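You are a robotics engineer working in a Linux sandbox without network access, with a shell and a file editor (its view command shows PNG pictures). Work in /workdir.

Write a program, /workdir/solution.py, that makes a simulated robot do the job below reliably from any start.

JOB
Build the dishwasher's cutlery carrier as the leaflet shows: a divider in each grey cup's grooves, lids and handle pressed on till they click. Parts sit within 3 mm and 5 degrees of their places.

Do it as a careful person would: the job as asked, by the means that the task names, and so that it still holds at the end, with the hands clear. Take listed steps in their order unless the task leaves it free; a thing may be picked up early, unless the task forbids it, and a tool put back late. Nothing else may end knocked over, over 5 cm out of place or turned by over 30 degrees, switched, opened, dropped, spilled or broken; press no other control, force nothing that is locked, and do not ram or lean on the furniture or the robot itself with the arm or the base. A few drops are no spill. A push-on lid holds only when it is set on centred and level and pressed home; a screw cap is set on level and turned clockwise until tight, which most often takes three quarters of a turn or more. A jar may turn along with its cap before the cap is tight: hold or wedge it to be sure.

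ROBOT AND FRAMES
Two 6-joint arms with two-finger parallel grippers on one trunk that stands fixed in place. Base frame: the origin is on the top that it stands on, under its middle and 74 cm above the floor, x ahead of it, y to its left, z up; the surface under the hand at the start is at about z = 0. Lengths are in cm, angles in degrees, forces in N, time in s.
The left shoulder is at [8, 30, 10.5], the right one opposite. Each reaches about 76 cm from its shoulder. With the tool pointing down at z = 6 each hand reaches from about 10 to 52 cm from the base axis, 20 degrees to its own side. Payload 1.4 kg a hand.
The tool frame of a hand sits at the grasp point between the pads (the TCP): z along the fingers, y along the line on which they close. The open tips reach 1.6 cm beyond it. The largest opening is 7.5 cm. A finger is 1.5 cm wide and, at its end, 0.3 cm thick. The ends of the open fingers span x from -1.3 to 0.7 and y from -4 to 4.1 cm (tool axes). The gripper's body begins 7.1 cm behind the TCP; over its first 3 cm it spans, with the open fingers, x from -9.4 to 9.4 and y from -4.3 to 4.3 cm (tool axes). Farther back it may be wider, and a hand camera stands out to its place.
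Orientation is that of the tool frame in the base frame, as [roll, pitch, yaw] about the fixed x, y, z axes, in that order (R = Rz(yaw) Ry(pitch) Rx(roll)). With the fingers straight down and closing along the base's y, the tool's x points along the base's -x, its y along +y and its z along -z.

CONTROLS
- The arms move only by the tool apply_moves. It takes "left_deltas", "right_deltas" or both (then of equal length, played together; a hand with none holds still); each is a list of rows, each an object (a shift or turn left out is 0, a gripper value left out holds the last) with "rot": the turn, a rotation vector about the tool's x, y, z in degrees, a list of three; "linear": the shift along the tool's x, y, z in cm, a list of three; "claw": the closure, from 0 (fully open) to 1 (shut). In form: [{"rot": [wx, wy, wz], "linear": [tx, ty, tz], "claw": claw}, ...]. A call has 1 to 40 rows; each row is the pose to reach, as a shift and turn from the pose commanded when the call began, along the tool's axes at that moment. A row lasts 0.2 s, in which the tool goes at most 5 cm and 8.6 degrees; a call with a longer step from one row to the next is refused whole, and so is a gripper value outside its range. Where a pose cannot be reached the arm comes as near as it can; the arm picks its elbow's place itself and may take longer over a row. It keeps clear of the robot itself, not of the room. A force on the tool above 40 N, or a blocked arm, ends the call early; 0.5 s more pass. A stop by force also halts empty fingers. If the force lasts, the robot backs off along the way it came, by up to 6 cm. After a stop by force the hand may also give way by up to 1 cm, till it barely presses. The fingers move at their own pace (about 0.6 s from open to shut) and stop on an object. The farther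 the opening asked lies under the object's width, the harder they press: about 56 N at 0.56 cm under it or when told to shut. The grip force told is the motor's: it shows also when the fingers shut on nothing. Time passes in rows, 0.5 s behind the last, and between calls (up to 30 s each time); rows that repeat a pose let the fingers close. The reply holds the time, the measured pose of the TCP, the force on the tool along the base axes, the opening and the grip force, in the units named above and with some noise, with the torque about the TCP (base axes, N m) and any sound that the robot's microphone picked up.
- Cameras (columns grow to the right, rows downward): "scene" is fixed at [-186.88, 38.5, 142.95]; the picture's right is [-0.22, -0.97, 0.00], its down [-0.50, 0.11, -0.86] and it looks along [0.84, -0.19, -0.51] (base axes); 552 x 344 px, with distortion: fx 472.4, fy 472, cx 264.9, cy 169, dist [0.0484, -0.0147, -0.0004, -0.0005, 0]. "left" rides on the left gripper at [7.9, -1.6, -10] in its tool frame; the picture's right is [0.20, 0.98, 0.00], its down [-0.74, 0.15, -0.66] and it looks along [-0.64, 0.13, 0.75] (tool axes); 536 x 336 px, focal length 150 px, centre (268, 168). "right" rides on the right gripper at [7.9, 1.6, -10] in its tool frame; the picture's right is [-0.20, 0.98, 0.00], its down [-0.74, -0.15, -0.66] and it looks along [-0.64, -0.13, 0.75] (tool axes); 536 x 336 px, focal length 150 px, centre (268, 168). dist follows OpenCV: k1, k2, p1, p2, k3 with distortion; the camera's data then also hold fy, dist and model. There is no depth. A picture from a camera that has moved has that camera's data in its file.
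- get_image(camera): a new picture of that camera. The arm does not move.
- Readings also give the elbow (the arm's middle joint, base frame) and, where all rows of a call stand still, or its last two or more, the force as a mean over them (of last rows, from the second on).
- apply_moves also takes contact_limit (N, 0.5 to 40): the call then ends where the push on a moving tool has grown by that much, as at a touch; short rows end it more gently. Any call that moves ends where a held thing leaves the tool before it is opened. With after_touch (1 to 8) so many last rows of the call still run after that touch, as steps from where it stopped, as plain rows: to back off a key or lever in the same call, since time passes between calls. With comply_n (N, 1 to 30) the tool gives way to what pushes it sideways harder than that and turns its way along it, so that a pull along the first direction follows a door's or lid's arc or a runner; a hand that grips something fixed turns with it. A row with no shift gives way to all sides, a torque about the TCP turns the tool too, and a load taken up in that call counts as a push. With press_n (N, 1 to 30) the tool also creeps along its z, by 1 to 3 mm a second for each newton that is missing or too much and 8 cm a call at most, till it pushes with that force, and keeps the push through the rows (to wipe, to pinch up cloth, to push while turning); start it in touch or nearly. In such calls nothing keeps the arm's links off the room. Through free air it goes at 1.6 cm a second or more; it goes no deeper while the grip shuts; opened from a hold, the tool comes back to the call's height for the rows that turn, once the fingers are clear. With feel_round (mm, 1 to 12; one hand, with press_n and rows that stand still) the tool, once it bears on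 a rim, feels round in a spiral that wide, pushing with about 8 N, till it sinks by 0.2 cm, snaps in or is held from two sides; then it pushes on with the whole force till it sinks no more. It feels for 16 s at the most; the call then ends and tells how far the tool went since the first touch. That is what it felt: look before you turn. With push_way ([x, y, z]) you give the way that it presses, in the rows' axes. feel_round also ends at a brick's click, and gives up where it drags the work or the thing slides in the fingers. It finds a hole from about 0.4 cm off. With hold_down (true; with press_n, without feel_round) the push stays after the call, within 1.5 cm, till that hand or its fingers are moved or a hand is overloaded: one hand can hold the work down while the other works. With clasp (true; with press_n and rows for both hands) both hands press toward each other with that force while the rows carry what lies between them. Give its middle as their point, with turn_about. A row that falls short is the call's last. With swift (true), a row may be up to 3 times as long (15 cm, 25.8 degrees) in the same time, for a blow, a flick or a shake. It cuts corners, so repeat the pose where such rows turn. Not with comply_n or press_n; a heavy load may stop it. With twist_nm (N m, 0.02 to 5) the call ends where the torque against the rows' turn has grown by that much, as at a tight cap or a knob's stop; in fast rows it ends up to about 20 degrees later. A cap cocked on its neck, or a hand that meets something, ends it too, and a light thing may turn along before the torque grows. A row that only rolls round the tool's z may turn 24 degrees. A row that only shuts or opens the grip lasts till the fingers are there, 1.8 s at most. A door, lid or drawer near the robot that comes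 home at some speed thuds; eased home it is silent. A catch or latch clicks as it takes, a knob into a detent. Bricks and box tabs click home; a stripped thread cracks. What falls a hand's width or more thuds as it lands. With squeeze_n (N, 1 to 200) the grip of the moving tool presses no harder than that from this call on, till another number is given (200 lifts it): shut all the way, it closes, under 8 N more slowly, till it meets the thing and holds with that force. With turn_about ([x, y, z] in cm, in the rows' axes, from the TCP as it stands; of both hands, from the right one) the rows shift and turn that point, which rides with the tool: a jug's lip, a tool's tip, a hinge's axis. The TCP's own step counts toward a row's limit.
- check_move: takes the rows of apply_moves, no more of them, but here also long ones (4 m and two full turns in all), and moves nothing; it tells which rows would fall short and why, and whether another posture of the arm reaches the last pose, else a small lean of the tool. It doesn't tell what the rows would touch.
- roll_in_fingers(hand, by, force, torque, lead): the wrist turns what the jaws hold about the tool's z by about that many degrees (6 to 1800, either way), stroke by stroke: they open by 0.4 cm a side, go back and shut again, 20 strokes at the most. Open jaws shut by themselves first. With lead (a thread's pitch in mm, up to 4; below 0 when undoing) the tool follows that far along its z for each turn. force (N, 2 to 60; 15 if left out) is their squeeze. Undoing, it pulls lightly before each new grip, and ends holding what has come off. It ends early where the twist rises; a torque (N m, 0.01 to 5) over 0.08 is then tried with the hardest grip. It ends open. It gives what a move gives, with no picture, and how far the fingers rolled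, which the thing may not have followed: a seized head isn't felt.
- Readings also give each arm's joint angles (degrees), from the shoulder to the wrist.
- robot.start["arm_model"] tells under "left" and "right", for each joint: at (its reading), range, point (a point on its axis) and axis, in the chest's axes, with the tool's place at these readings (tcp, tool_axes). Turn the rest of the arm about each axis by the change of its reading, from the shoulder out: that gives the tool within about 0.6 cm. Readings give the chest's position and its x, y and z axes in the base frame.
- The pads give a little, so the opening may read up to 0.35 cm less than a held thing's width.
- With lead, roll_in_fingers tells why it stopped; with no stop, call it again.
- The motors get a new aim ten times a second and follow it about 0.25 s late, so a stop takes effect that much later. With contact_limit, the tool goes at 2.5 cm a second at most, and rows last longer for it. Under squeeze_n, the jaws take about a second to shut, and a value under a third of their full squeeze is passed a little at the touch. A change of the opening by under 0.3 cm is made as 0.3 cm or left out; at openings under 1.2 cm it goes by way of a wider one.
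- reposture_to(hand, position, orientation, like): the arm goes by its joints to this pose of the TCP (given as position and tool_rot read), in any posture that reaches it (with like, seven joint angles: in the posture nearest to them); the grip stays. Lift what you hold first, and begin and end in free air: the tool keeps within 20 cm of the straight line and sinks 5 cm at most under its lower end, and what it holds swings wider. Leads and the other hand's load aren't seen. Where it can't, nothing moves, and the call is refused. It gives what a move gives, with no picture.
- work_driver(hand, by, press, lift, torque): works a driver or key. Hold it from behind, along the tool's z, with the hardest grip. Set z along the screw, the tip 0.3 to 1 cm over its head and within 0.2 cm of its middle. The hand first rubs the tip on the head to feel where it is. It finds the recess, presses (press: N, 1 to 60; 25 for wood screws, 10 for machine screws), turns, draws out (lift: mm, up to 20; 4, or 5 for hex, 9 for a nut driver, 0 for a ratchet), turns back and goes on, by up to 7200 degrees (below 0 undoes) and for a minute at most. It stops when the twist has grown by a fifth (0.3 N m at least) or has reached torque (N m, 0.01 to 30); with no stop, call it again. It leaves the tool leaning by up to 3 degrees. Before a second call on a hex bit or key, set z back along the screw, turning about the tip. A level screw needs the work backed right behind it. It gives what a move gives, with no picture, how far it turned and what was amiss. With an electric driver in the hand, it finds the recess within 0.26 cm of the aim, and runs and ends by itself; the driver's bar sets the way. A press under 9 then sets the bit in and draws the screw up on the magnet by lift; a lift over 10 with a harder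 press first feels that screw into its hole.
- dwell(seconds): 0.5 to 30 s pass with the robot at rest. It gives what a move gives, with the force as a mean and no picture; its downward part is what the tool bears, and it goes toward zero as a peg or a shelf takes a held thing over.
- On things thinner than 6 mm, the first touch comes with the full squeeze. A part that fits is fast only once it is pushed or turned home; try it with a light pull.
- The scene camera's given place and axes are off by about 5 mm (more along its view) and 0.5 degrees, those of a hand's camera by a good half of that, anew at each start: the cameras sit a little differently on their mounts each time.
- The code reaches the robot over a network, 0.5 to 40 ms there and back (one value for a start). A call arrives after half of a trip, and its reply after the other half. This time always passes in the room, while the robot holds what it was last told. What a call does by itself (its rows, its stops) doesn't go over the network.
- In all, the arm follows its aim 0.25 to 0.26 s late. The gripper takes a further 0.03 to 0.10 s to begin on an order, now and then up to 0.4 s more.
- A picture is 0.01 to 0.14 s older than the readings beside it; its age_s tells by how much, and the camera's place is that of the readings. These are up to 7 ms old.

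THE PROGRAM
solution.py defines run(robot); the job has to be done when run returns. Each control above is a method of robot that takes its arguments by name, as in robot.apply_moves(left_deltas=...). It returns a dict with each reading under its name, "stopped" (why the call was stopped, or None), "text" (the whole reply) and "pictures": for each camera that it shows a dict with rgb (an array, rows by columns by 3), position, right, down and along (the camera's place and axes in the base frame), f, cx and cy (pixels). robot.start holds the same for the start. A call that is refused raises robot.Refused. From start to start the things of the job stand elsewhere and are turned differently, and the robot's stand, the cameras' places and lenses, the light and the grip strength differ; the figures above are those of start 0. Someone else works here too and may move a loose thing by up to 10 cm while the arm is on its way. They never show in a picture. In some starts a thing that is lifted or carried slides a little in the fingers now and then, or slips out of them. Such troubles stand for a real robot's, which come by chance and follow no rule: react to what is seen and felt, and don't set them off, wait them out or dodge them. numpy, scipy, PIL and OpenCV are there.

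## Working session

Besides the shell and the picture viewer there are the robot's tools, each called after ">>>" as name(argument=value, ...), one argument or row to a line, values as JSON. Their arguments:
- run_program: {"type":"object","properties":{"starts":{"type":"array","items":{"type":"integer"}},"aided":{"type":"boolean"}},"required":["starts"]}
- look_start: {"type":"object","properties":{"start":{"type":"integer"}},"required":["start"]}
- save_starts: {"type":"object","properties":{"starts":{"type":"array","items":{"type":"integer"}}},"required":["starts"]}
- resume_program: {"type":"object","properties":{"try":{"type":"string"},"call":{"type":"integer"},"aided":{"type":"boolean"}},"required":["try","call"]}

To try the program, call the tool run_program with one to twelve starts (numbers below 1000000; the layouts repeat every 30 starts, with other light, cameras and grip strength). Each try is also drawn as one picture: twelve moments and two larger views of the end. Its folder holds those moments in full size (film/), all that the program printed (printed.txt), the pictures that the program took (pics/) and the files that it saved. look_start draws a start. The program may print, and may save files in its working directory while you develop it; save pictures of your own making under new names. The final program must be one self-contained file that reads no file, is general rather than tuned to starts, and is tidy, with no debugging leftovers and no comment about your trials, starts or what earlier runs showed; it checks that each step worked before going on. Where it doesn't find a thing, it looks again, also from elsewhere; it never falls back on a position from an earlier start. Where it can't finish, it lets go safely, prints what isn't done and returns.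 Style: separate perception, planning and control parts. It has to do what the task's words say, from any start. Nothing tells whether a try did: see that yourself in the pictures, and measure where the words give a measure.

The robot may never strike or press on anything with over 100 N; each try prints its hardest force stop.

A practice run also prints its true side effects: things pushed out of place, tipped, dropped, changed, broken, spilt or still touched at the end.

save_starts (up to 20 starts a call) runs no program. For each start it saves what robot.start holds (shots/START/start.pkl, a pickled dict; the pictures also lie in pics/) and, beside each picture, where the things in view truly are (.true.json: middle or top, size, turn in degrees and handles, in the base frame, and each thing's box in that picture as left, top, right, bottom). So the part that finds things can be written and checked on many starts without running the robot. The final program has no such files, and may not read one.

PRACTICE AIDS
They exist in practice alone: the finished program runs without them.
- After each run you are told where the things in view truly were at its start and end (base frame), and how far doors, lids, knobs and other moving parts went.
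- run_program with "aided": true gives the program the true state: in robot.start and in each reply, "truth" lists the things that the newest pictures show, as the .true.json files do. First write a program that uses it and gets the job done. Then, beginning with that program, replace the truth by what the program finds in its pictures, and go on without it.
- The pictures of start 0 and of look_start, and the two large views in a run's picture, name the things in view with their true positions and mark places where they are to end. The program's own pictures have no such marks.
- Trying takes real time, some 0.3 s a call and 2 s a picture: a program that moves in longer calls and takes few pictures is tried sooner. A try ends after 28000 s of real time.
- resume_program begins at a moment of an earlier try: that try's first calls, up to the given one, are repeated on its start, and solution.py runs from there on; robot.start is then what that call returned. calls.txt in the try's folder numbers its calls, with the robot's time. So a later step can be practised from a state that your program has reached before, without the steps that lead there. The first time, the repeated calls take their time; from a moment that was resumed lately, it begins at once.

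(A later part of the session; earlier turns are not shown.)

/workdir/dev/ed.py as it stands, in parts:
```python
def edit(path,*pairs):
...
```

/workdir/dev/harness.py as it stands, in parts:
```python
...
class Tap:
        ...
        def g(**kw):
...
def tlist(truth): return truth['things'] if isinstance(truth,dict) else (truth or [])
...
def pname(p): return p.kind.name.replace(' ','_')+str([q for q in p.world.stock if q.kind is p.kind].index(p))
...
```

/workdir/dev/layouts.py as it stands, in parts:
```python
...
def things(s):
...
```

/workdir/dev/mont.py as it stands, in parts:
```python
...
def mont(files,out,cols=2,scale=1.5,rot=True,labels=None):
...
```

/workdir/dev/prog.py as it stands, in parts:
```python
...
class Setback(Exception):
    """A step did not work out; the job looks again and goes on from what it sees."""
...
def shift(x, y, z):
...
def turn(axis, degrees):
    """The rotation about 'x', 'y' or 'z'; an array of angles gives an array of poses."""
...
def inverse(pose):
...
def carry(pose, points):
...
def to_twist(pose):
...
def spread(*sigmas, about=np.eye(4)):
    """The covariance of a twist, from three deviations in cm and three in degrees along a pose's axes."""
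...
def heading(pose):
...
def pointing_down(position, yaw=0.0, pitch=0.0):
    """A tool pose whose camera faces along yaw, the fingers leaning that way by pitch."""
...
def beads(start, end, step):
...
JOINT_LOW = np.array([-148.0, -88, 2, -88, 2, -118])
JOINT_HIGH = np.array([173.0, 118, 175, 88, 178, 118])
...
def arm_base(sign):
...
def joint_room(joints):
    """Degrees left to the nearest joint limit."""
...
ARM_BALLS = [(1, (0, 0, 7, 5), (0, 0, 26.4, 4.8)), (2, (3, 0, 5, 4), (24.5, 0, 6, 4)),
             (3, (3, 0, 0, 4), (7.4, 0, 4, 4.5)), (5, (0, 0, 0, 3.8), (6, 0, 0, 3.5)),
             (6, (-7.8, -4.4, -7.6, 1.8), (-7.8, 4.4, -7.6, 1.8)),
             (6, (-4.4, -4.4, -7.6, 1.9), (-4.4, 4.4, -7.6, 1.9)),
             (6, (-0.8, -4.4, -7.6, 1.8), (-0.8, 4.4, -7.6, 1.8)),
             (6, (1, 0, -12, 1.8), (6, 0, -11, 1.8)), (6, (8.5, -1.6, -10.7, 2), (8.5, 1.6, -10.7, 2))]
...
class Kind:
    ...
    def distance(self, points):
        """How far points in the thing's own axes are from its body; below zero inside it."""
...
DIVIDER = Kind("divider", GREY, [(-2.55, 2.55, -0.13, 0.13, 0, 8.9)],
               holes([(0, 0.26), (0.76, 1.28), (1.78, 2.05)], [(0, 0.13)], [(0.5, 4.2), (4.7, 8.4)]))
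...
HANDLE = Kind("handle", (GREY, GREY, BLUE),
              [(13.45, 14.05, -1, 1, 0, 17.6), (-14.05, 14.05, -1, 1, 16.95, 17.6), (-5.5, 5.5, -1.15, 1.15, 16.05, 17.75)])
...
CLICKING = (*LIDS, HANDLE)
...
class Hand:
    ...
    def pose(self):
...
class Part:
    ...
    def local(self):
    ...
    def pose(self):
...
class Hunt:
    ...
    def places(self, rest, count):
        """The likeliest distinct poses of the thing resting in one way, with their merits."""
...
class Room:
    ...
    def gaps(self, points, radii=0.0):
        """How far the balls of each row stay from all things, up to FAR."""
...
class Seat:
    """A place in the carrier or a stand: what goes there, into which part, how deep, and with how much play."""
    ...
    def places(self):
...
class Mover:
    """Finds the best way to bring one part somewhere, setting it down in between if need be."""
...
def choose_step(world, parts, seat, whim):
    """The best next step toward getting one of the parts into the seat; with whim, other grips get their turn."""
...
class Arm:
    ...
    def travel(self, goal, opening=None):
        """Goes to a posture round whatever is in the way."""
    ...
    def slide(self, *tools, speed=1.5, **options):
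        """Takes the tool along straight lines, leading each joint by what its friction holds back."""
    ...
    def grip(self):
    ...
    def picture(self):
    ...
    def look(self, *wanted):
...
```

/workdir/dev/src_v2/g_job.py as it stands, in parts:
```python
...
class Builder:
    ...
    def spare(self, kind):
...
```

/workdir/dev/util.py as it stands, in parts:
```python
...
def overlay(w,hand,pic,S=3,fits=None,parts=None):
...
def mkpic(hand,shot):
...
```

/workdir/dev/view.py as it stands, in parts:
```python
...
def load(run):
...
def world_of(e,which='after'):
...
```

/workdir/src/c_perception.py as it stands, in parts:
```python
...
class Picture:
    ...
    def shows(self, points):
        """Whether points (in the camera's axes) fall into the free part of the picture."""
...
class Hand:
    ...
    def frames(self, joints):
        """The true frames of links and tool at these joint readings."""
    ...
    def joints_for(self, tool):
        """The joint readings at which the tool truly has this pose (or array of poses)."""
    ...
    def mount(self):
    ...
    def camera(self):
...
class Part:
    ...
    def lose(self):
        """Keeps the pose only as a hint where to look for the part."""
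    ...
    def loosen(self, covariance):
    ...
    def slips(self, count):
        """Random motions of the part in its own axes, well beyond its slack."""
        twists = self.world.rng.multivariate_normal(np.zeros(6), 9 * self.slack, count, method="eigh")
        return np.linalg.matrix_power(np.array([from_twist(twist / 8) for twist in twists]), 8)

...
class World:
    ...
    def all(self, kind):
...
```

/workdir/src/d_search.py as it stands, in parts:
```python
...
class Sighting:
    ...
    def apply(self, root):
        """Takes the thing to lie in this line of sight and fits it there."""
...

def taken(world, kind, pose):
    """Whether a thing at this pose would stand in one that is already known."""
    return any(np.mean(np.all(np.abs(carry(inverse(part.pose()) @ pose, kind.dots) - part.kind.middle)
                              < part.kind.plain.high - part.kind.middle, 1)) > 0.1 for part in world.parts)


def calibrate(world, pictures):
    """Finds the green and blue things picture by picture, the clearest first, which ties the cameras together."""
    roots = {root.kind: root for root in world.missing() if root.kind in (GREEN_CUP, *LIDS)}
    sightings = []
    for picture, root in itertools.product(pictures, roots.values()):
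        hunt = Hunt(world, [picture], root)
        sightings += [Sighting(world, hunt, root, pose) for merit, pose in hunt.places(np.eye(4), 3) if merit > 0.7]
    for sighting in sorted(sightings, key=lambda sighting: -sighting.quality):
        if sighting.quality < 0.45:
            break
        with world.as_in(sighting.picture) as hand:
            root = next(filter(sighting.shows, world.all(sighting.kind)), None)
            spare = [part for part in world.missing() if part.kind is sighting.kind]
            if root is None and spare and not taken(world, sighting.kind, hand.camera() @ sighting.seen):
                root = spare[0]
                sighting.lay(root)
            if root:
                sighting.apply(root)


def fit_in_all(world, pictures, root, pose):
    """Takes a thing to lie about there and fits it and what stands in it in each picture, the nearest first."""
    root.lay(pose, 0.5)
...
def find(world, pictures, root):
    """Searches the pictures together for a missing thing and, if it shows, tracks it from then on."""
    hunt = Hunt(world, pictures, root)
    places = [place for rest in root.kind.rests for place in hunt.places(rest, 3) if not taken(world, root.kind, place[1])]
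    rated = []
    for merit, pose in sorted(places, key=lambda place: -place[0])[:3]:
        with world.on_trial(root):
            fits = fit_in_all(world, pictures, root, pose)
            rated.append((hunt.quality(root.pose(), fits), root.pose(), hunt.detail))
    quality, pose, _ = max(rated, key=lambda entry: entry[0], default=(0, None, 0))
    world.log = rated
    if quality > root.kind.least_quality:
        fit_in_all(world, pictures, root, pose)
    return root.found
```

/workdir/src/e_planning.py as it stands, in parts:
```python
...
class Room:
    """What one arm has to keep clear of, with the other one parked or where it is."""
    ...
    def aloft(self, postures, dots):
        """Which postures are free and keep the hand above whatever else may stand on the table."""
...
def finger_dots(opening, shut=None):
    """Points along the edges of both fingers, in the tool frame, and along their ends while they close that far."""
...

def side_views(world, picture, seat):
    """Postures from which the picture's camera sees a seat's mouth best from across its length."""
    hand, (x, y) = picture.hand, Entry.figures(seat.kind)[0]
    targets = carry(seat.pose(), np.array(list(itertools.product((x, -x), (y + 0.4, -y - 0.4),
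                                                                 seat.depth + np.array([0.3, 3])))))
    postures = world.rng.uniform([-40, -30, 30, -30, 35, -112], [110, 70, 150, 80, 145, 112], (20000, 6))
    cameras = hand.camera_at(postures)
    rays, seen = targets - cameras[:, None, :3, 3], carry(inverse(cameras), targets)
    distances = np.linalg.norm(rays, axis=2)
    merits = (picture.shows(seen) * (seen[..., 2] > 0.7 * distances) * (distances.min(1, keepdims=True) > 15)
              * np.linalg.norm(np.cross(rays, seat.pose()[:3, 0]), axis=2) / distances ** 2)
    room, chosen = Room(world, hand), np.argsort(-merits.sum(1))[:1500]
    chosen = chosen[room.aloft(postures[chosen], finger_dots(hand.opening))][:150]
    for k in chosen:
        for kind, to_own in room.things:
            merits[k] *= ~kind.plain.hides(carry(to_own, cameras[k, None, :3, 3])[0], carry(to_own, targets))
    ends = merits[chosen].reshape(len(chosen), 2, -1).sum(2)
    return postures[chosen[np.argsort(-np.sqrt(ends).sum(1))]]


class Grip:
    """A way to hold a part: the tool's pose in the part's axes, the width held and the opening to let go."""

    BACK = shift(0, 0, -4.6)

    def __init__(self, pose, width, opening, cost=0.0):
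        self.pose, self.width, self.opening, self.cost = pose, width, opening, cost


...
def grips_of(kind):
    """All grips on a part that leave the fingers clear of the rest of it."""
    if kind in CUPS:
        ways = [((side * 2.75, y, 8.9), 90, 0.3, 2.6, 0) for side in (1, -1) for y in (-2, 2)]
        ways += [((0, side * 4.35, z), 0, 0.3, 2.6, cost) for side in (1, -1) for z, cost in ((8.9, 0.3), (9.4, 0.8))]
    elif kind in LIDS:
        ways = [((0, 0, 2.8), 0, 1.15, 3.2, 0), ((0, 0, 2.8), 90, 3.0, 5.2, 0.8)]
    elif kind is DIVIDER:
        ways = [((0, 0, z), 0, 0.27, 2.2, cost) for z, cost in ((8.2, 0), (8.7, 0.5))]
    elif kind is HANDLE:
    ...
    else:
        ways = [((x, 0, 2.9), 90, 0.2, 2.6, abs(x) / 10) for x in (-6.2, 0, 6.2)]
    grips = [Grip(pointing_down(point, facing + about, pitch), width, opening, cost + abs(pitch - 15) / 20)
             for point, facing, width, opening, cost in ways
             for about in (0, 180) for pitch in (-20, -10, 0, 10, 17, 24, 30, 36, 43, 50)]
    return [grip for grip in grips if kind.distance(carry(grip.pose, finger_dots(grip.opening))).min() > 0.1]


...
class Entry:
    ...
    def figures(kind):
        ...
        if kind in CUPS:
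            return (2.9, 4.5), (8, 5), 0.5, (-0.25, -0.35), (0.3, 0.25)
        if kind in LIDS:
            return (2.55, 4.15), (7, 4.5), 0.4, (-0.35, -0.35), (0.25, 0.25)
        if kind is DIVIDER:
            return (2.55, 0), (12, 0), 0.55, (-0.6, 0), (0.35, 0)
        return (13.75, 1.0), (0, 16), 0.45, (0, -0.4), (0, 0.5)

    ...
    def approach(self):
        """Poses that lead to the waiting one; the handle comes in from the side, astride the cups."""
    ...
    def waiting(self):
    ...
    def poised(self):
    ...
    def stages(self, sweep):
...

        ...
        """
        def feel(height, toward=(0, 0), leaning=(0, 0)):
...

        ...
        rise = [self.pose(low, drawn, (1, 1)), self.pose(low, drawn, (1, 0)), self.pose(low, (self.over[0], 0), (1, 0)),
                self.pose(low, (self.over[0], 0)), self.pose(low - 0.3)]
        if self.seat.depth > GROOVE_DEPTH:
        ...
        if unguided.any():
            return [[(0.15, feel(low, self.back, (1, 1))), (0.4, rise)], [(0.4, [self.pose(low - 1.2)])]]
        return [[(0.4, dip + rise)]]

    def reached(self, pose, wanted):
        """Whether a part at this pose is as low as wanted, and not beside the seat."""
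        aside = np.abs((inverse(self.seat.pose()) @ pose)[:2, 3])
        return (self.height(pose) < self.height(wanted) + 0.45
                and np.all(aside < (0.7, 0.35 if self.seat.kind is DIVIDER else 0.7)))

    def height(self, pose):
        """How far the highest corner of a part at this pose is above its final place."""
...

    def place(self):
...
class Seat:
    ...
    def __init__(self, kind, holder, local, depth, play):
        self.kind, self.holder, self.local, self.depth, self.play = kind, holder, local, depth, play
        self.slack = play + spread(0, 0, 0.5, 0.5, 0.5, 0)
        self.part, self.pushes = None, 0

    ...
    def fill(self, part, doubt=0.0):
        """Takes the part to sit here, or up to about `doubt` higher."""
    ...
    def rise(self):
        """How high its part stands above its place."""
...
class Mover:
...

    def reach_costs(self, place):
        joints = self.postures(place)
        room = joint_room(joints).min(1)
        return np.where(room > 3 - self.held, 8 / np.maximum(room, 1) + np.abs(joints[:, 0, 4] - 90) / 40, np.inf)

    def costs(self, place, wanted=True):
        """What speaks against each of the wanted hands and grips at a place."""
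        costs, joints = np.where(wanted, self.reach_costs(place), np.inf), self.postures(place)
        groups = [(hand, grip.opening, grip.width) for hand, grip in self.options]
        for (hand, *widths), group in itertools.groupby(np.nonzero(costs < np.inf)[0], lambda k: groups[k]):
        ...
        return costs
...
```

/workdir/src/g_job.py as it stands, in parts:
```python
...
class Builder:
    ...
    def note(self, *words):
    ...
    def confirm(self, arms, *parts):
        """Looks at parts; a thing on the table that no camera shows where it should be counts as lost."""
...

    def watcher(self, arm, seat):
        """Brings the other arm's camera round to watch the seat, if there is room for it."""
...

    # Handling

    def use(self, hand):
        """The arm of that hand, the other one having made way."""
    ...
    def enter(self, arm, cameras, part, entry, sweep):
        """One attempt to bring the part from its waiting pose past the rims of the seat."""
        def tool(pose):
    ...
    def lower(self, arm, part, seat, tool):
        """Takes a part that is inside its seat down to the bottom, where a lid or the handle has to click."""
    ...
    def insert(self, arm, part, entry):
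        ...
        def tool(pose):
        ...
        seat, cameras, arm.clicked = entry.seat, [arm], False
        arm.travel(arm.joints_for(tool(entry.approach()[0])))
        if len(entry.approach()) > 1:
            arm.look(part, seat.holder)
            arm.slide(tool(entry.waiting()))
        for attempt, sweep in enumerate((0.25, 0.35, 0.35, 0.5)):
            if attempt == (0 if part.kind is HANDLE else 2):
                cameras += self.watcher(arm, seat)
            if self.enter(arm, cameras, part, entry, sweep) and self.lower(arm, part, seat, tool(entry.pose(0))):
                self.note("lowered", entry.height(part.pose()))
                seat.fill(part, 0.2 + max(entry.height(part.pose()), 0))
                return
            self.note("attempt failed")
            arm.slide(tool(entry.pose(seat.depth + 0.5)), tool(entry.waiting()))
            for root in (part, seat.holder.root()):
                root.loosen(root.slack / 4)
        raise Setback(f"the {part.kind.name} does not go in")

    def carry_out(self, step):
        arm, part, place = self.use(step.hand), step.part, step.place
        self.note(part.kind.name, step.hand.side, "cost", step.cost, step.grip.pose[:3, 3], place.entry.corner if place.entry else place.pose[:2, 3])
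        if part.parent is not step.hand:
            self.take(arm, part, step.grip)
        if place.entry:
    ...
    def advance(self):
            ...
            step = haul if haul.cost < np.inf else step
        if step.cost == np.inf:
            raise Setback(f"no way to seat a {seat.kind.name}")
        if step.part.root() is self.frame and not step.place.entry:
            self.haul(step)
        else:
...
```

View /workdir/dev/m.png

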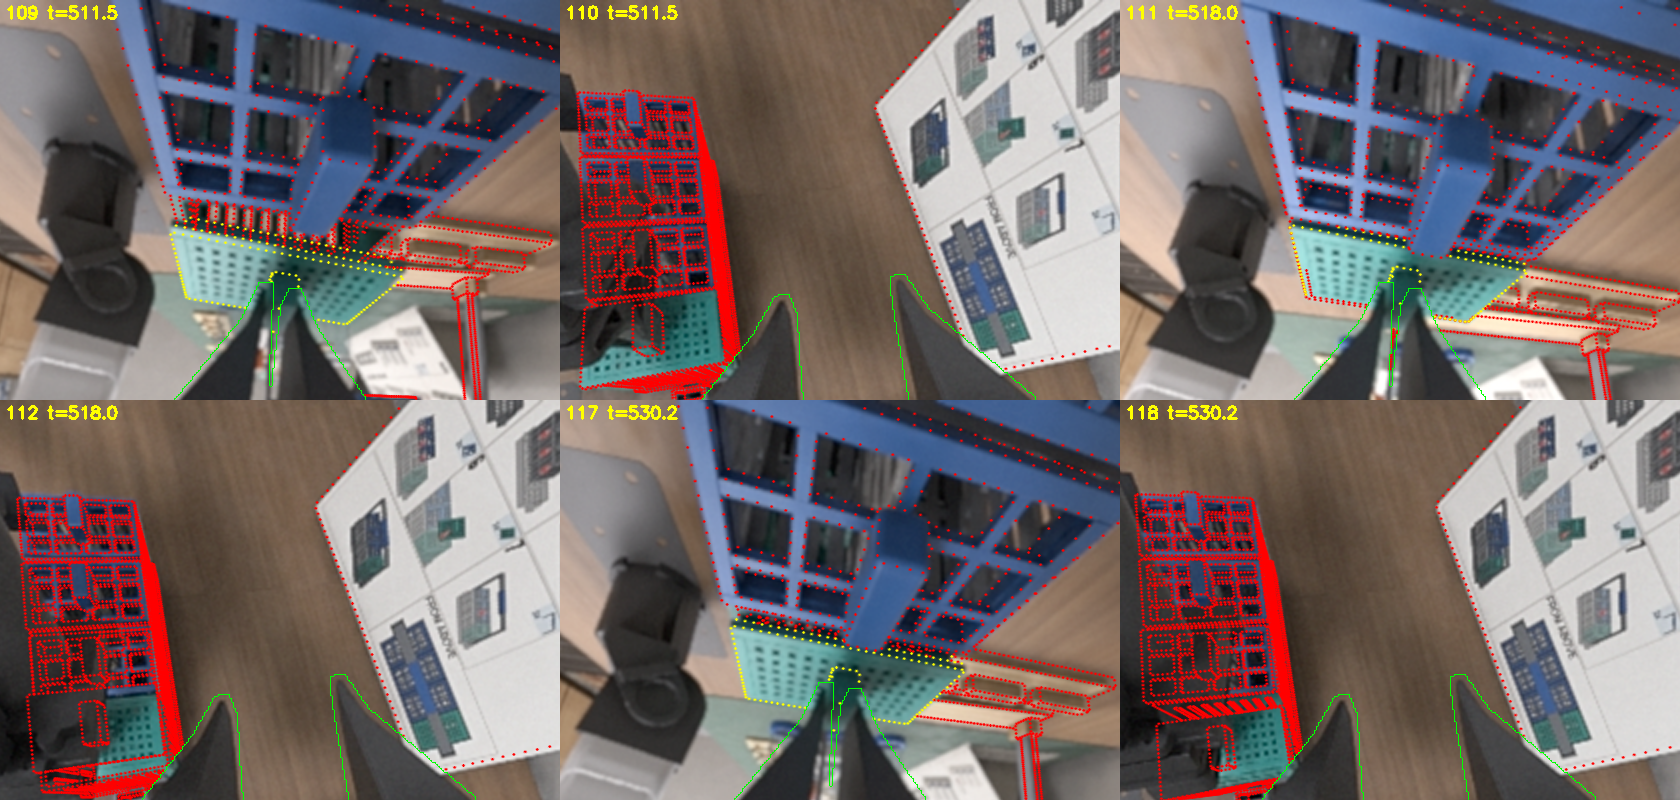

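```bash
cd /workdir && tail -32 runs/013_start32/trace.txt | grep -v "rows=" | cut -c1-200 | head -14; cd dev; cat > t_32.py <<'EOF'
from view import *
P=load('013_start32'); e=P[-1]; w=world_of(e)
for p in w.stock: print(pname(p),p.found,p.parent and (pname(p.parent) if isinstance(p.parent,Part) else p.parent.side),p.pose()[:3,3],'%.0f'%heading(p.pose()), to_twist(p.local())*[1,1,1,57,57,57] if isinstance(p.parent,Part) else '')
cups=[p for p in w.stock if p.kind is GREY_CUP and p.parent]
lids=[p for p in w.stock if p.kind is BLUE_LID and p.parent is None]
for c in cups:
    if any(p.parent is c and p.kind is BLUE_LID for p in w.stock): continue
    seat=Seat(BLUE_LID,c,shift(0,0,9.3),.7,np.eye(6))
    m=Mover(w,lids[0])
    print(pname(c),[round(float(m.room.gaps(carry(np.array(pl.way[:-1]),m.part.kind.dots)).min()),2) for pl in seat.places()])
    print(choose_step(w,lids,seat,0).cost)
EOF
python3 t_32.py
```

```text
[353.8 #210] lowered 0.03
  pic77 #213 t=356.8 r jump 0.10 0.19  slotted_lid0:0.70/351/1.00 e=[-1.04  0.33 -0.11] 0.3 tilt 0.1/0 others 0.60 0.94 0.00 0.52 0.00
[356.8 #213] haul green cup right 1.56 [ 21.41 -19.26]
  pic78 #215 t=364.3 r jump 0.12 0.24  green_cup0:0.66/307/0.89 e=[-0.86  0.33 -0.01] 0.0 tilt 0.0/0 others 0.64 0.69 0.68 0.59 0.59
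  pic79 #217 t=366.2 r jump 0.04 0.21  green_cup0:0.67/328/0.88 e=[-0.86  0.33 -0.  ] 0.0 tilt 0.1/0 others 0.65 0.71 0.66 0.58 0.63
[369.9 #219] width 0.23
  pic80 #223 t=375.1 r jump 0.06 0.33  green_cup0:0.65/298/0.88 e=[-0.91  0.31 -0.  ] 1.2 tilt 0.0/0 frame0:0.68/137/0.16 e=[-1.09  0.37 -0.  ] 0.3 tilt 0.0/0 others 0.71 0.70 0.71 0.89
[375.1 #223] SETBACK Setback('no way to seat a slotted lid')
[375.1 #223] SETBACK Setback('no way to seat a slotted lid')
[375.1 #223] SETBACK Setback('no way to seat a slotted lid')
[375.1 #223] SETBACK Setback('no way to seat a slotted lid')
[375.1 #223] SETBACK Setback('no way to seat a slotted lid')
[375.1 #223] SETBACK Setback('no way to seat a slotted lid')
[375.1 #223] SETBACK Setback('no way to seat a slotted lid')
frame0 True None [ 22.71 -10.43  -0.  ] 85 
green_cup0 True frame0 [ 21.99 -19.7    0.4 ] 85 [-9.29 -0.05  0.4   0.02  0.04 -0.13]
mesh_lid0 True None [38.82  3.35 -0.  ] 86 
slotted_lid0 True grey_cup0 [23.48 -1.15  9.7 ] 85 [ 0.01 -0.01  9.28 -0.03  0.08  0.05]
slotted_lid1 True None [ 36.66 -14.17   0.  ] 101 
slotted_lid2 True None [ 36.67 -14.17   0.  ] 101 
divider_stand0 True None [ 33.66 -32.42   0.  ] 1 
divider0 True grey_cup2 [ 22.47 -13.46   0.65] 85 [ 0.03  0.02  0.25 -0.12  0.21  0.03]
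divider1 True grey_cup1 [22.94 -7.31  0.88] 85 [ 0.01  0.03  0.49  0.23  0.12 -0.07]
divider2 True grey_cup0 [23.46 -1.17  0.72] 85 [0.  0.  0.3 0.  0.  0. ]
handle_stand0 True None [ 28.74 -44.01  -0.  ] -3 
handle0 True handle_stand0 [ 28.64 -43.86   1.18] -3 [-0.11  0.14  1.18  0.24  0.14 -0.38]
leaflet0 True None [ 51.3  -15.24   0.  ] 85 
grey_cup0 True frame0 [23.46 -1.17  0.42] 85 [9.29 0.01 0.42 0.04 0.07 0.13]
grey_cup1 True frame0 [22.97 -7.32  0.39] 85 [ 3.12 -0.01  0.39  0.05  0.07  0.08]
grey_cup2 True frame0 [ 22.49 -13.49   0.4 ] 85 [-3.07 -0.03  0.4   0.04  0.09  0.04]
grey_cup1 [0.92, 0.92, 0.93, 0.93, 0.97, 0.97, 0.97, 0.97]
inf
grey_cup2 [0.97, 0.97, 0.97, 0.97, 0.97, 0.97, 0.97, 0.97]
inf
```

```bash
cd /workdir && grep -n "find\|SLIP" runs/013_start32/trace.txt | cut -c1-200; cd dev; cat > t_32.py <<'EOF'
from view import *
P=load('013_start32')
last=None
for i,e in enumerate(P):
    w=world_of(e); L=[p for p in w.stock if p.kind is BLUE_LID]
    cur=np.array([np.r_[p.pose()[:2,3],heading(p.pose())/10] for p in L])
    if last is None or np.abs(cur-last).max()>.5: print(i,e['t'],cur.ravel(),[p.found for p in L])
    last=cur
print([ (t['centre'],t['yaw']) for t in things(2) if t['name']=='slotted lid'])
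EOF
python3 t_32.py
```

```text
21:  find frame0 True 16 pics ['0.58', '0.30', '0.30'] [ 24.28 -11.29] 89 err [-0.82  0.31] 10s
22:  find divider_stand0 True 16 pics ['0.44', '0.25', '0.14'] [ 33.75 -32.54] 2 err [-0.75  0.36] 12s
23:  find handle_stand0 True 16 pics ['0.51', '0.45', '0.39'] [ 28.86 -44.38] -2 err [-0.54  0.22] 9s
24:  find leaflet0 True 16 pics ['0.51', '0.26', '0.41'] [ 51.14 -15.23] 85 err - 9s
25:  find grey_cup0 True 16 pics ['0.75', '0.51', '0.50'] [30.2  12.25] 96 err [-1.2   0.35] 6s
26:  find grey_cup1 True 16 pics ['0.52', '0.50', '0.25'] [54.49 17.36] -2 err [-1.31  0.66] 6s
27:  find grey_cup2 True 16 pics ['0.51', '0.23', '0.11'] [-1.7  14.95] 150 err [-1.2   0.15] 6s
0 11.5 [0. 0. 0. 0. 0. 0. 0. 0. 0.] [False, False, False]
16 96.7 [ 40.58  -5.63   9.16  36.7  -14.13  10.07  36.66 -14.34  10.05] [True, True, True]
74 336.6 [ 24.3   -2.3    8.91  36.68 -14.18  10.07  36.69 -14.18  10.07] [True, True, True]
75 338.3 [ 24.46  -1.7    8.96  36.68 -14.18  10.07  36.69 -14.18  10.07] [True, True, True]
80 375.1 [ 23.48  -1.15   8.55  36.66 -14.17  10.07  36.67 -14.17  10.07] [True, True, True]
[([39.5, -24.0, 1.3], -94.0), ([41.6, -6.2, 1.3], -89.0), ([37.7, -14.6, 1.3], -80.0)]
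```

```bash
cd /workdir && grep -l "slipped out" runs/*/printed.txt runs/*/trace.txt 2>/dev/null; cp -r src dev/src_v4; cat dev/ed.py; cd dev && cat > e1.py <<'EOF'
from ed import edit
edit('src/d_search.py',
 ('def taken(world, kind, pose):','def calibrate('),
'''def taken(world, root, pose):
    """Whether a thing at this pose would stand in another one that is already known."""
    return any(np.mean(np.all(np.abs(carry(inverse(part.pose()) @ pose, root.kind.dots) - part.kind.middle)
                              < part.kind.plain.high - part.kind.middle, 1)) > 0.1
               for part in world.parts if part.root() is not root)


''',
 'not taken(world, sighting.kind, hand.camera() @ sighting.seen)','not taken(world, spare[0], hand.camera() @ sighting.seen)',
 '''            if root:
                sighting.apply(root)
''','''            if root:
                sighting.apply(root)
    for root in reversed(world.parts):
        if taken(world, root, root.pose()):
            root.lose()
''',
 'not taken(world, root.kind, place[1])','not taken(world, root, place[1])')
edit('src/e_planning.py',
 ('def side_views(','class Grip:'),
'''def side_views(world, picture, handle):
    """Postures from which the picture's camera sees the whole handle, the squarest views first."""
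    def merits(postures):
        tools = hand.frames(postures)[-1]
        cameras = tools @ hand.mount()
        rays, seen = targets - cameras[:, None, :3, 3], carry(inverse(cameras), targets)
        distances = np.linalg.norm(rays, axis=2)
        shown = picture.shows(seen) & (seen[..., 2] > 0.55 * distances)
        apart = np.linalg.norm(targets - tools[:, None, :3, 3], axis=2).min(1) > 11
        return apart * shown.mean(1) ** 3 * np.mean(np.abs(rays @ handle.pose()[:3, 1]) / distances ** 2, 1)

    hand, room = picture.hand, Room(world, picture.hand)
    targets = carry(handle.pose(), np.array(list(itertools.product((-14, 0, 14), [0], (0, 6, 12, 17.6)))))
    postures = world.rng.uniform([-40, -30, 30, -60, 25, -112], [110, 80, 150, 82, 155, 112], (30000, 6))
    for jitter in (6, 3, 0):
        postures = postures[np.argsort(-merits(postures))[:1500]]
        postures = postures[room.aloft(postures, finger_dots(hand.opening))][:60]
        if jitter:
            postures = (postures + world.rng.normal(0, jitter, (60, *postures.shape))).reshape(-1, 6)
            postures = np.clip(postures, JOINT_LOW + 5, JOINT_HIGH - 5)
    return postures


''',
 '''    grips = [Grip(pointing_down(point, facing + about, pitch), width, opening, cost + abs(pitch - 15) / 20)
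''','''    grips = [Grip(pointing_down(point, facing + about, pitch), width, opening,
                  cost + abs(pitch - 15) / 20 + max(pitch - 30, 0) / 12)
''',
 '''    return [grip for grip in grips if kind.distance(carry(grip.pose, finger_dots(grip.opening))).min() > 0.1]
''','''    camera = beads(*ARM_BALLS[-1][1:], 1.0)
    return [grip for grip in grips if kind.distance(carry(grip.pose, finger_dots(grip.opening))).min() > 0.1
            and np.all(kind.distance(carry(grip.pose, camera[:, :3])) > camera[:, 3])]
''',
 'leave the fingers clear','leave fingers and camera clear',
 'return (2.9, 4.5), (8, 5), 0.5,','return (2.9, 4.5), (8, 5), 0.65,',
 'return (2.55, 4.15), (7, 4.5), 0.4,','return (2.55, 4.15), (7, 4.5), 0.55,',
 'return (13.75, 1.0), (0, 16), 0.45,','return (13.75, 1.0), (0, 16), 0.9,',
 '''self.pose(low, (self.over[0], 0)), self.pose(low - 0.3)]''','''self.pose(low, (self.over[0], 0)), self.pose(max(low - 0.3, 0))]''',
 '''            return [[(0.15, feel(low, self.back, (1, 1))), (0.4, rise)], [(0.4, [self.pose(low - 1.2)])]]
''','''            return [[(0.15, feel(low, self.back, (1, 1))), (0.4, rise + [self.pose(low - 0.8)])]]
''',
 ('    def reached(','    def height('),
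'''    def reached(self, pose, wanted):
        """Whether a part at this pose is about as low as wanted, and not beside the seat."""
        aside = np.abs((inverse(self.seat.pose()) @ pose)[:2, 3])
        return (self.height(pose) < self.height(wanted) + (1.0 if self.seat.kind is HANDLE else 0.52)
                and np.all(aside < (0.7, 0.35 if self.seat.kind is DIVIDER else 0.7)))

''',
 '''        self.slack = play + spread(0, 0, 0.5, 0.5, 0.5, 0)
''','''        self.slack = play + (kind not in CLICKING) * spread(0, 0, 0.5, 0.5, 0.5, 0)
''',
 ('    def reach_costs(','    def costs('),
'''    def reach_costs(self, place):
        """Joints near their limits count against a way, as does, for an entry, a stretched and so less steady arm."""
        joints = self.postures(place)
        room = joint_room(joints).min(1)
        stretch = [np.linalg.norm((place.pose - arm_base(hand.sign))[:2, 3]) for hand, _ in self.options]
        costs = 8 / np.maximum(room, 1) + np.abs(joints[:, 0, 4] - 90) / 40
        return np.where(room > 3 - self.held, costs + bool(place.entry) * (np.maximum(stretch, 41) - 41) / 2.5, np.inf)

''')
edit('src/c_perception.py',
 '''        """Random motions of the part in its own axes, well beyond its slack."""
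        twists = self.world.rng.multivariate_normal(np.zeros(6), 9 * self.slack, count, method="eigh")
''','''        """Random motions of the part in its own axes, well beyond its slack; in a seat, it can only rise."""
        twists = self.world.rng.multivariate_normal(np.zeros(6), 9 * self.slack, count, method="eigh")
        if isinstance(self.parent, Part):
            twists[:, 2] = np.abs(twists[:, 2])
''')
edit('src/g_job.py',
 ('    def watcher(','    # Handling'),
'''    def watcher(self, arm, handle):
        """Brings the other arm's camera round to watch the handle, if there is room for it."""
        other = self.arms[self.world.other(arm.hand)]
        for joints in side_views(self.world, other.picture(), handle)[::15]:
            with contextlib.suppress(Setback):
                other.travel(joints)
                return [other]
        return []

''',
 ('        arm.travel(arm.joints_for(tool(entry.approach()[0])))','    def carry_out('),
'''        arm.travel(arm.joints_for(tool(entry.approach()[0])))
        if part.kind is HANDLE:
            cameras += self.watcher(arm, part)
            self.confirm(cameras, part, seat.holder)
            arm.slide(tool(entry.waiting()))
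        try:
            for sweep in (0.3, 0.4, 0.4, 0.5):
                if self.enter(arm, cameras, part, entry, sweep) and self.lower(arm, part, seat, tool(entry.pose(0))):
                    self.note("lowered", entry.height(part.pose()))
                    seat.fill(part, 0.2 + max(entry.height(part.pose()), 0))
                    return
                self.note("attempt failed")
                arm.slide(tool(entry.pose(seat.depth + 0.5)), tool(entry.waiting()))
                for root in (part, seat.holder.root()):
                    root.loosen(root.slack / 4)
            raise Setback(f"the {part.kind.name} does not go in")
        except Setback:
            if part.parent is arm.hand:
                arm.slide(*map(tool, entry.approach()[::-1]))
            raise

''',
 '''        if step.cost == np.inf:
            raise Setback(f"no way''','''        if step.cost == np.inf:
            for part in [] if held else spare:
                part.root().lose()
            raise Setback(f"no way''')
EOF
python3 e1.py && python3 build.py && cat > t_sv.py <<'EOF'
from view import *
ims=[];labs=[]
for s in sys.argv[2:]:
    P=load(f'{sys.argv[1]}_start{s}')
    for i,e in enumerate(P):
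        if 'after' not in e: continue
        w=world_of(e); H=[p for p in w.stock if p.kind is HANDLE][0]
        if isinstance(H.parent,Hand) and e['h']!=H.parent.side: break
    h=w.hands['left']; pic=mkpic(h,e['pic']); t0=time.time()
    V=side_views(w,pic,H); h.joints=V[0]; pic.rgb=pic.rgb*0+200
    print(s,len(V),V[0],h.camera()[:3,3],h.pose()[:3,3],'%.1fs'%(time.time()-t0))
    ims.append(overlay(w,h,pic,1)); labs.append(s)
mont(ims,'/workdir/dev/m.png',3,1,rot=False,labels=labs)
EOF
python3 t_sv.py 013 33 37 40 44 49 50
```

```text
def edit(path,*pairs):
    path='/workdir/'+path; s=open(path).read()
    for a,b in zip(pairs[::2],pairs[1::2]):
        if isinstance(a,tuple):
            assert s.count(a[0])==1,(path,'start',s.count(a[0]),a[0]); i=s.index(a[0]); j=s.index(a[1],i+1) if a[1] else len(s); s=s[:i]+b+s[j:]
        else:
            assert s.count(a)==1,(path,s.count(a),a); s=s.replace(a,b)
    open(path,'w').write(s)
33 60 [  30.95   -5.7   104.96   50.12   34.06 -107.98] [38.56 12.3  21.96] [30.92  1.56 21.96] 0.6s
37 60 [  43.3    -6.36   95.88   57.44   45.34 -113.  ] [35.47  6.34 27.51] [26.78 -2.1  25.36] 0.6s
40 60 [  45.24    9.3    87.99   50.06   46.38 -108.48] [39.53  1.93 22.74] [30.98 -7.22 20.76] 0.5s
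44 60 [ 88.39 -22.18 105.58  47.64 121.89  26.75] [ 4.96  9.33 24.58] [14.62  0.89 24.75] 0.6s
49 60 [  31.53    5.4    94.08   63.55   27.96 -112.62] [38.34  9.98 18.88] [30.13  0.27 20.72] 0.6s
50 60 [ 84.22 -25.06 102.89  62.04 108.65  42.85] [ 0.77 10.42 27.29] [10.84  3.63 24.56] 0.6s
```

View /workdir/dev/m.png

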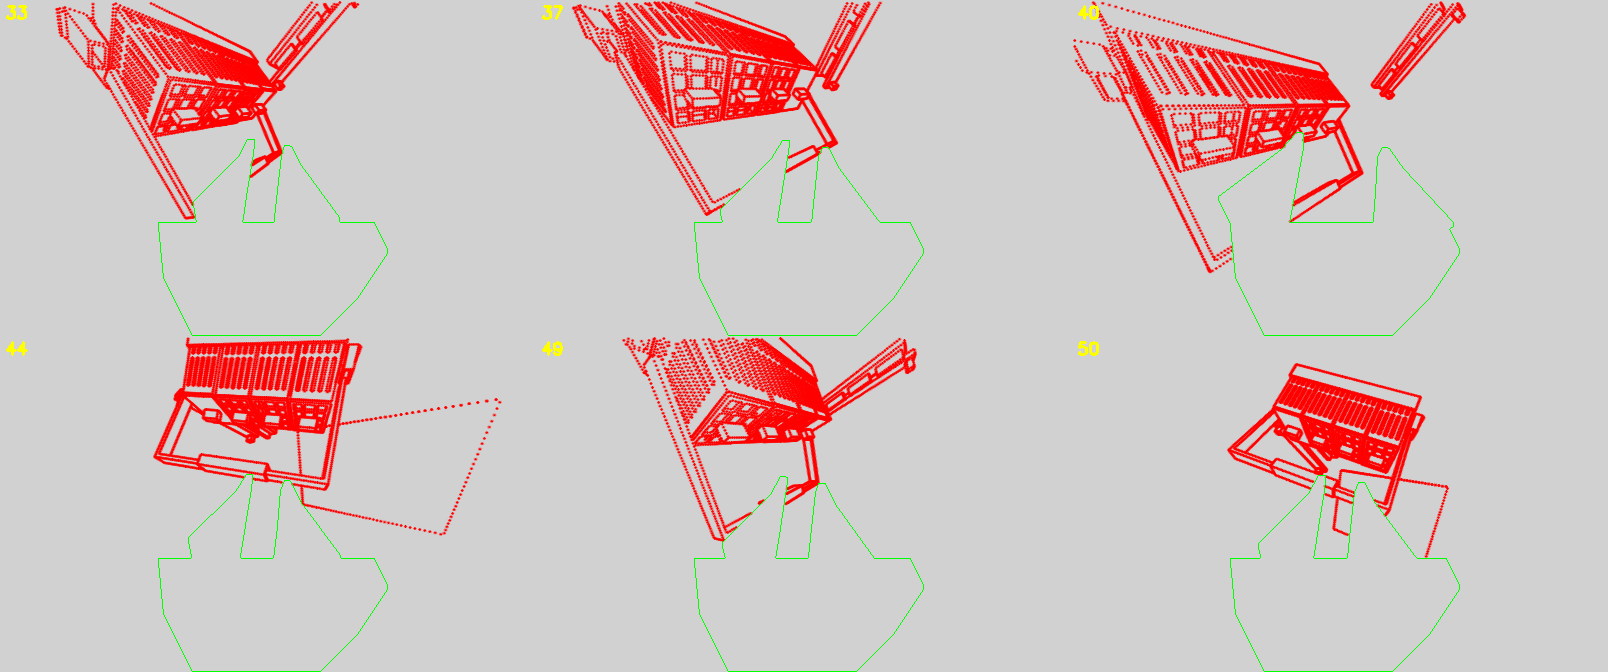

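```bash
cd /workdir/dev && cat > e1.py <<'EOF'
from ed import edit
edit('src/e_planning.py',
 ('def side_views(','class Grip:'),
'''def side_views(world, picture, entry):
    """Postures from which the picture's camera sees the whole handle go in, the squarest views first."""
    def merits(postures):
        tools = hand.frames(postures)[-1]
        cameras = tools @ hand.mount()
        rays, seen = targets - cameras[:, None, :3, 3], carry(inverse(cameras), targets)
        distances = np.linalg.norm(rays, axis=2)
        shown = picture.shows(seen) & (seen[..., 2] > 0.55 * distances)
        apart = np.min([HANDLE.distance(carry(inverse(pose), tools[:, :3, 3])) for pose in poses], 0) > 9
        return apart * shown.mean(1) ** 3 * np.mean(np.abs(rays @ poses[1, :3, 1]) / distances ** 2, 1)

    hand, room = picture.hand, Room(world, picture.hand)
    poses = np.array([entry.poised(), entry.pose(entry.seat.depth)])
    targets = carry(poses, np.array(list(itertools.product((-14, 14), [0], (0, 9, 17.6))) + [(0, 0, 17.6)])).reshape(-1, 3)
    postures = world.rng.uniform([-40, -30, 30, -60, 25, -112], [110, 80, 150, 82, 155, 112], (30000, 6))
    for jitter in (6, 3, 0):
        postures = postures[np.argsort(-merits(postures))[:1500]]
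        postures = postures[room.aloft(postures, finger_dots(hand.opening))][:60]
        if jitter:
            postures = (postures + world.rng.normal(0, jitter, (60, *postures.shape))).reshape(-1, 6)
            postures = np.clip(postures, JOINT_LOW + 8, JOINT_HIGH - 8)
    return postures


''')
edit('src/g_job.py',
 'def watcher(self, arm, handle):','def watcher(self, arm, entry):',
 'other.picture(), handle)','other.picture(), entry)',
 '''            cameras += self.watcher(arm, part)
            self.confirm(cameras, part, seat.holder)
            arm.slide(tool(entry.waiting()))
''','''            arm.look(part, seat.holder)
            arm.slide(tool(entry.waiting()))
            cameras += self.watcher(arm, entry)
''',
 '''                arm.slide(*map(tool, entry.approach()[::-1]))
''','''                self.use(arm.hand).slide(*map(tool, entry.approach()[::-1]))
''')
EOF
python3 e1.py && python3 build.py && sed -i 's/V=side_views(w,pic,H);/seat=Seat(HANDLE,w.stock[0],shift(0,0,.4),3.2,np.eye(6)); en=min([p.entry for p in seat.places()],key=lambda en:gap(en.waiting(),H.pose())[1]); V=side_views(w,pic,en);/' t_sv.py && python3 t_sv.py 013 33 37 40 44 49 50; cat > t_hg.py <<'EOF'
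from view import *
for s in sys.argv[2:]:
    P=load(f'{sys.argv[1]}_start{s}')
    for i,e in enumerate(P):
        w=world_of(e); H=[p for p in w.stock if p.kind is HANDLE][0]
        if isinstance(H.parent,Hand): break
    w=world_of(P[i-1]); H=[p for p in w.stock if p.kind is HANDLE][0]
    seat=Seat(HANDLE,w.stock[0],shift(0,0,.4),3.2,np.eye(6))
    st=choose_step(w,[H],seat,0); g=st.grip.pose if st.grip else np.eye(4)
    print(s,'%.2f'%st.cost,g[:3,3],'pitch %.0f'%np.degrees(np.arcsin(abs(g[0,2]))),'cam',(g@shift(7.9,0,-10))[:3,3],st.place and st.place.entry.corner)
EOF
python3 t_hg.py 013 33 37 40 44 49 50 54
```

```text
33 60 [ 81.82 -12.83  87.25  62.61 107.93  37.95] [ 2.38  5.75 30.5 ] [12.97 -1.91 28.79] 0.6s
37 60 [ 84.91 -17.61  90.88  64.71 110.38  41.21] [ 1.64  7.9  29.9 ] [11.43  0.65 28.17] 0.6s
40 60 [  44.19    5.55   92.01   46.35   52.84 -105.09] [39.91  4.76 23.64] [32.64 -5.25 20.84] 0.6s
44 60 [ 81.29 -28.52 111.12  45.67 114.28  32.44] [ 5.3  10.36 24.59] [15.62  2.75 24.17] 0.6s
49 60 [ 84.31 -26.33 106.05  45.38 108.8   50.61] [ 0.14  5.83 28.52] [10.98 -0.96 27.25] 0.6s
50 60 [ 81.05 -28.19 106.71  54.57 108.48  44.03] [ 1.86  9.13 27.24] [12.36  2.72 25.35] 0.7s
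33 2.97 [ 0.   0.  16.7] pitch 30 cam [-11.84   0.    21.41] [-1  1]
37 4.48 [ 0.   0.  16.7] pitch 30 cam [-11.84   0.    21.41] [-1  1]
40 8.28 [-3.5  0.  16.7] pitch 43 cam [-16.1    0.    18.63] [1 1]
44 2.84 [ 0.   0.  16.7] pitch 30 cam [-11.84   0.    21.41] [-1  1]
49 3.24 [ 0.   0.  16.7] pitch 30 cam [-11.84   0.    21.41] [-1  1]
50 2.23 [ 0.   0.  16.7] pitch 30 cam [-11.84   0.    21.41] [-1  1]
54 inf [-3.5  0.  16.7] pitch 20 cam [-7.5  0.  28.8] [1 1]
```

View /workdir/dev/m.png

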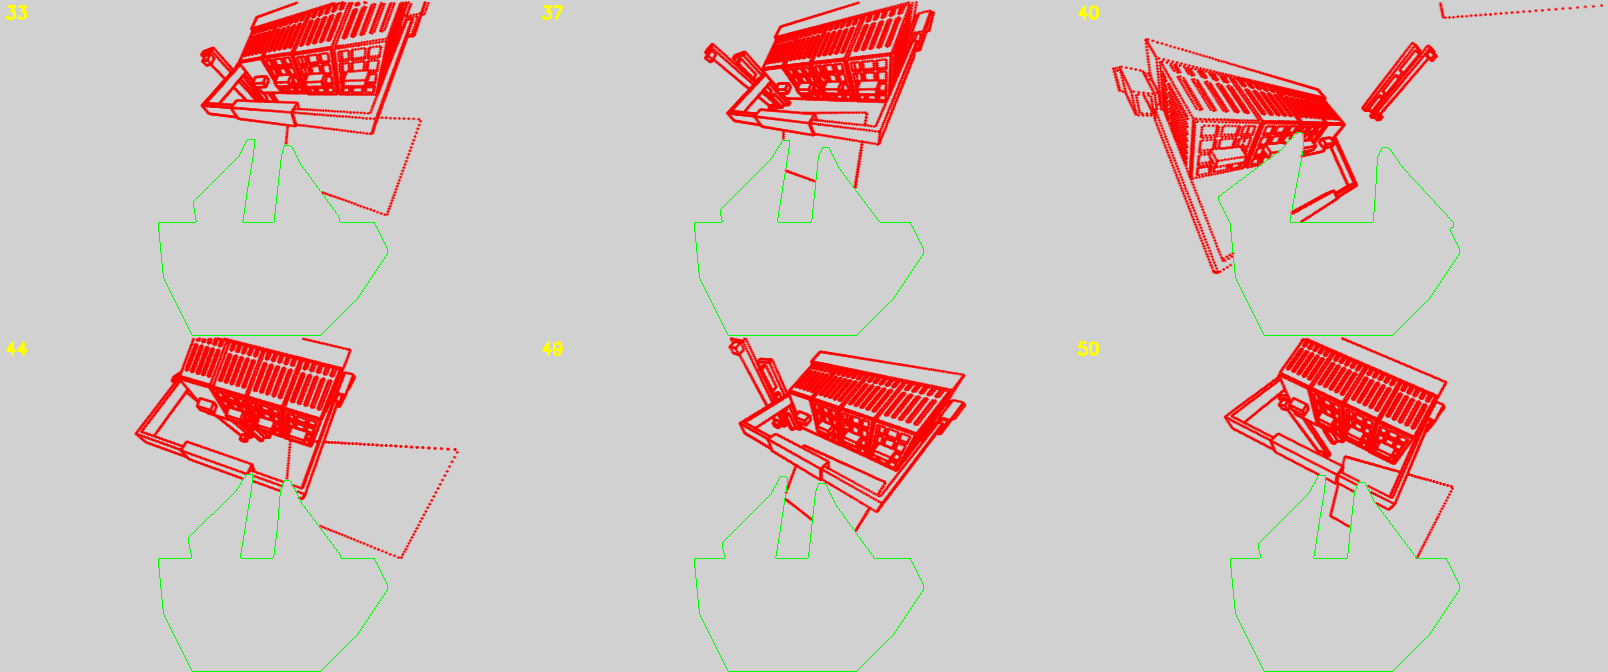

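```bash
cd /workdir/dev && cat > t_x.py <<'EOF'
from view import *
for s,idx in (('54',(99,100,101,102)),('40',(105,106,107,108))):
  P=load('013_start'+s)
  for i in idx:
    e=P[i]; w=world_of(e); H=[p for p in w.stock if p.kind is HANDLE][0]
    print(s,i,[(t['name'],t['centre'],t['yaw'],t['tilt']) for t in tlist(e['truth']) if 'handle' in t['name'] and t['name'] in KIND],'est %.1f'%heading(H.pose()),'hand %.1f'%heading(w.hands['right'].pose()@turn('z',90)))
print([(k,*np.round(t['centre'][:2]).astype(int).tolist(),round(t['yaw'])) for k in range(30) for t in things(k) if t['name']=='carrier handle'])
EOF
python3 t_x.py; cat t_plan.py | head -50
```

```text
54 99 [('carrier handle', [23.3, -63.8, 10.1], 4.0, 0), ('handle stand', [23.3, -63.8, 1.7], 4.0, 0)] est 4.1 hand 94.5
54 100 [('carrier handle', [23.3, -63.8, 10.1], 4.0, 0), ('handle stand', [23.3, -63.8, 1.7], 4.0, 0)] est 4.2 hand 94.1
54 101 [('carrier handle', [23.2, -63.6, 12.9], 6.0, 0), ('handle stand', [23.2, -63.7, 1.7], 6.0, 0)] est 3.9 hand 93.9
54 102 [('carrier handle', [28.6, -10.6, 14.0], 87.0, 15)] est 84.2 hand 174.5
40 105 [('carrier handle', [33.5, -65.2, 10.1], 4.0, 0), ('handle stand', [33.5, -65.2, 1.7], 4.0, 0)] est 3.5 hand 93.3
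40 106 [('carrier handle', [33.4, -64.9, 13.0], 4.0, 0), ('handle stand', [33.5, -65.2, 1.7], 4.0, 0)] est 3.5 hand 93.5
40 107 [('carrier handle', [11.6, -10.0, 14.3], 87.0, 16)] est 86.4 hand 176.4
40 108 [('carrier handle', [19.5, -10.8, 13.5], 86.0, 16)] est 85.8 hand 175.9
[(0, 31, -43, -4), (1, 28, -36, 2), (2, 29, -45, -2), (3, 35, -44, 1), (4, 38, -32, 23), (5, 33, -44, -9), (6, 44, -50, 8), (7, 28, -53, 7), (8, 32, -52, -2), (9, 30, -47, 0), (10, 34, -65, 4), (11, 34, -42, 0), (12, 31, -62, -3), (13, 29, -34, 4), (14, 33, -45, 3), (15, 38, -50, -6), (16, 29, -39, -1), (17, 35, -45, -6), (18, 27, -33, 10), (19, 28, -54, -7), (20, 40, -43, -4), (21, 36, -53, 5), (22, 40, -64, -10), (23, 36, -34, 5), (24, 23, -64, 4), (25, 29, -53, -1), (26, 35, -65, -8), (27, 27, -50, -4), (28, 35, -54, 4), (29, 32, -54, -6)]
from t_feat import *
def seeded(s):
    class R: start=pickle.load(open(f'/workdir/shots/{s}/start.pkl','rb'))
    b=Builder(R); T=things(s); place_truth(b.world,T)
    for t in T:
        if 'leaflet' in t['name']: b.world.missing()[0].lay(on_table(*t['centre'][:2],t['yaw']%180)@shift(0,9.6,0)@turn('x',30))
    for h in b.arms: h.assume(parked_joints(h.sign))
    return b
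if __name__=='__main__':
 for s in eval(sys.argv[1]):
    b=seeded(s); txt=['']; t0=time.time()
    def pitch(g): return np.degrees(np.arccos(-g.pose[2,2]))*np.sign(-g.pose[2,0]*-1)
    def carry_out(m):
        if m.place.entry:
            seat=m.place.entry.seat; txt[0]+=' %s'%f'{m.hand.side[0]}{pitch(m.grip):+.0f}/{m.cost:.1f}'.ljust(9); m.part.put(seat.holder,seat.local,seat.play); seat.part=m.part
        else: txt[0]+=f' ({m.hand.side[0]}>{m.place.pose[0,3]:.0f},{m.place.pose[1,3]:.0f})'; m.part.lay(m.place.pose)
    def haul(m):
        p=m.place.pose@inverse(m.part.pose())@b.frame.pose(); o=b.frame.pose(); txt[0]+=f' [{m.hand.side[0]}{m.cost:.0f} {o[0,3]:.0f},{o[1,3]:.0f},{heading(o)%180:.0f}>{p[0,3]:.0f},{p[1,3]:.0f},{heading(p)%180:.0f}]'; b.frame.lay(p)
    def seek(root): root.lay(on_table(30,25,0)); txt[0]+=' ?'
    b.carry_out,b.haul,b.seek=carry_out,haul,seek
    for n in range(25):
        try:
            if not b.advance(): break
        except Setback as e:
            seat=b.next_seat(); p=[p for p in b.world.stock if p.kind is seat.kind and all(p is not o.part for o in b.seats)][0]
            p.put(seat.holder,seat.local,seat.play); seat.part=p; txt[0]+=' --------'
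    print('%2d'%s,txt[0],'%.0fs'%(time.time()-t0),flush=True)
```

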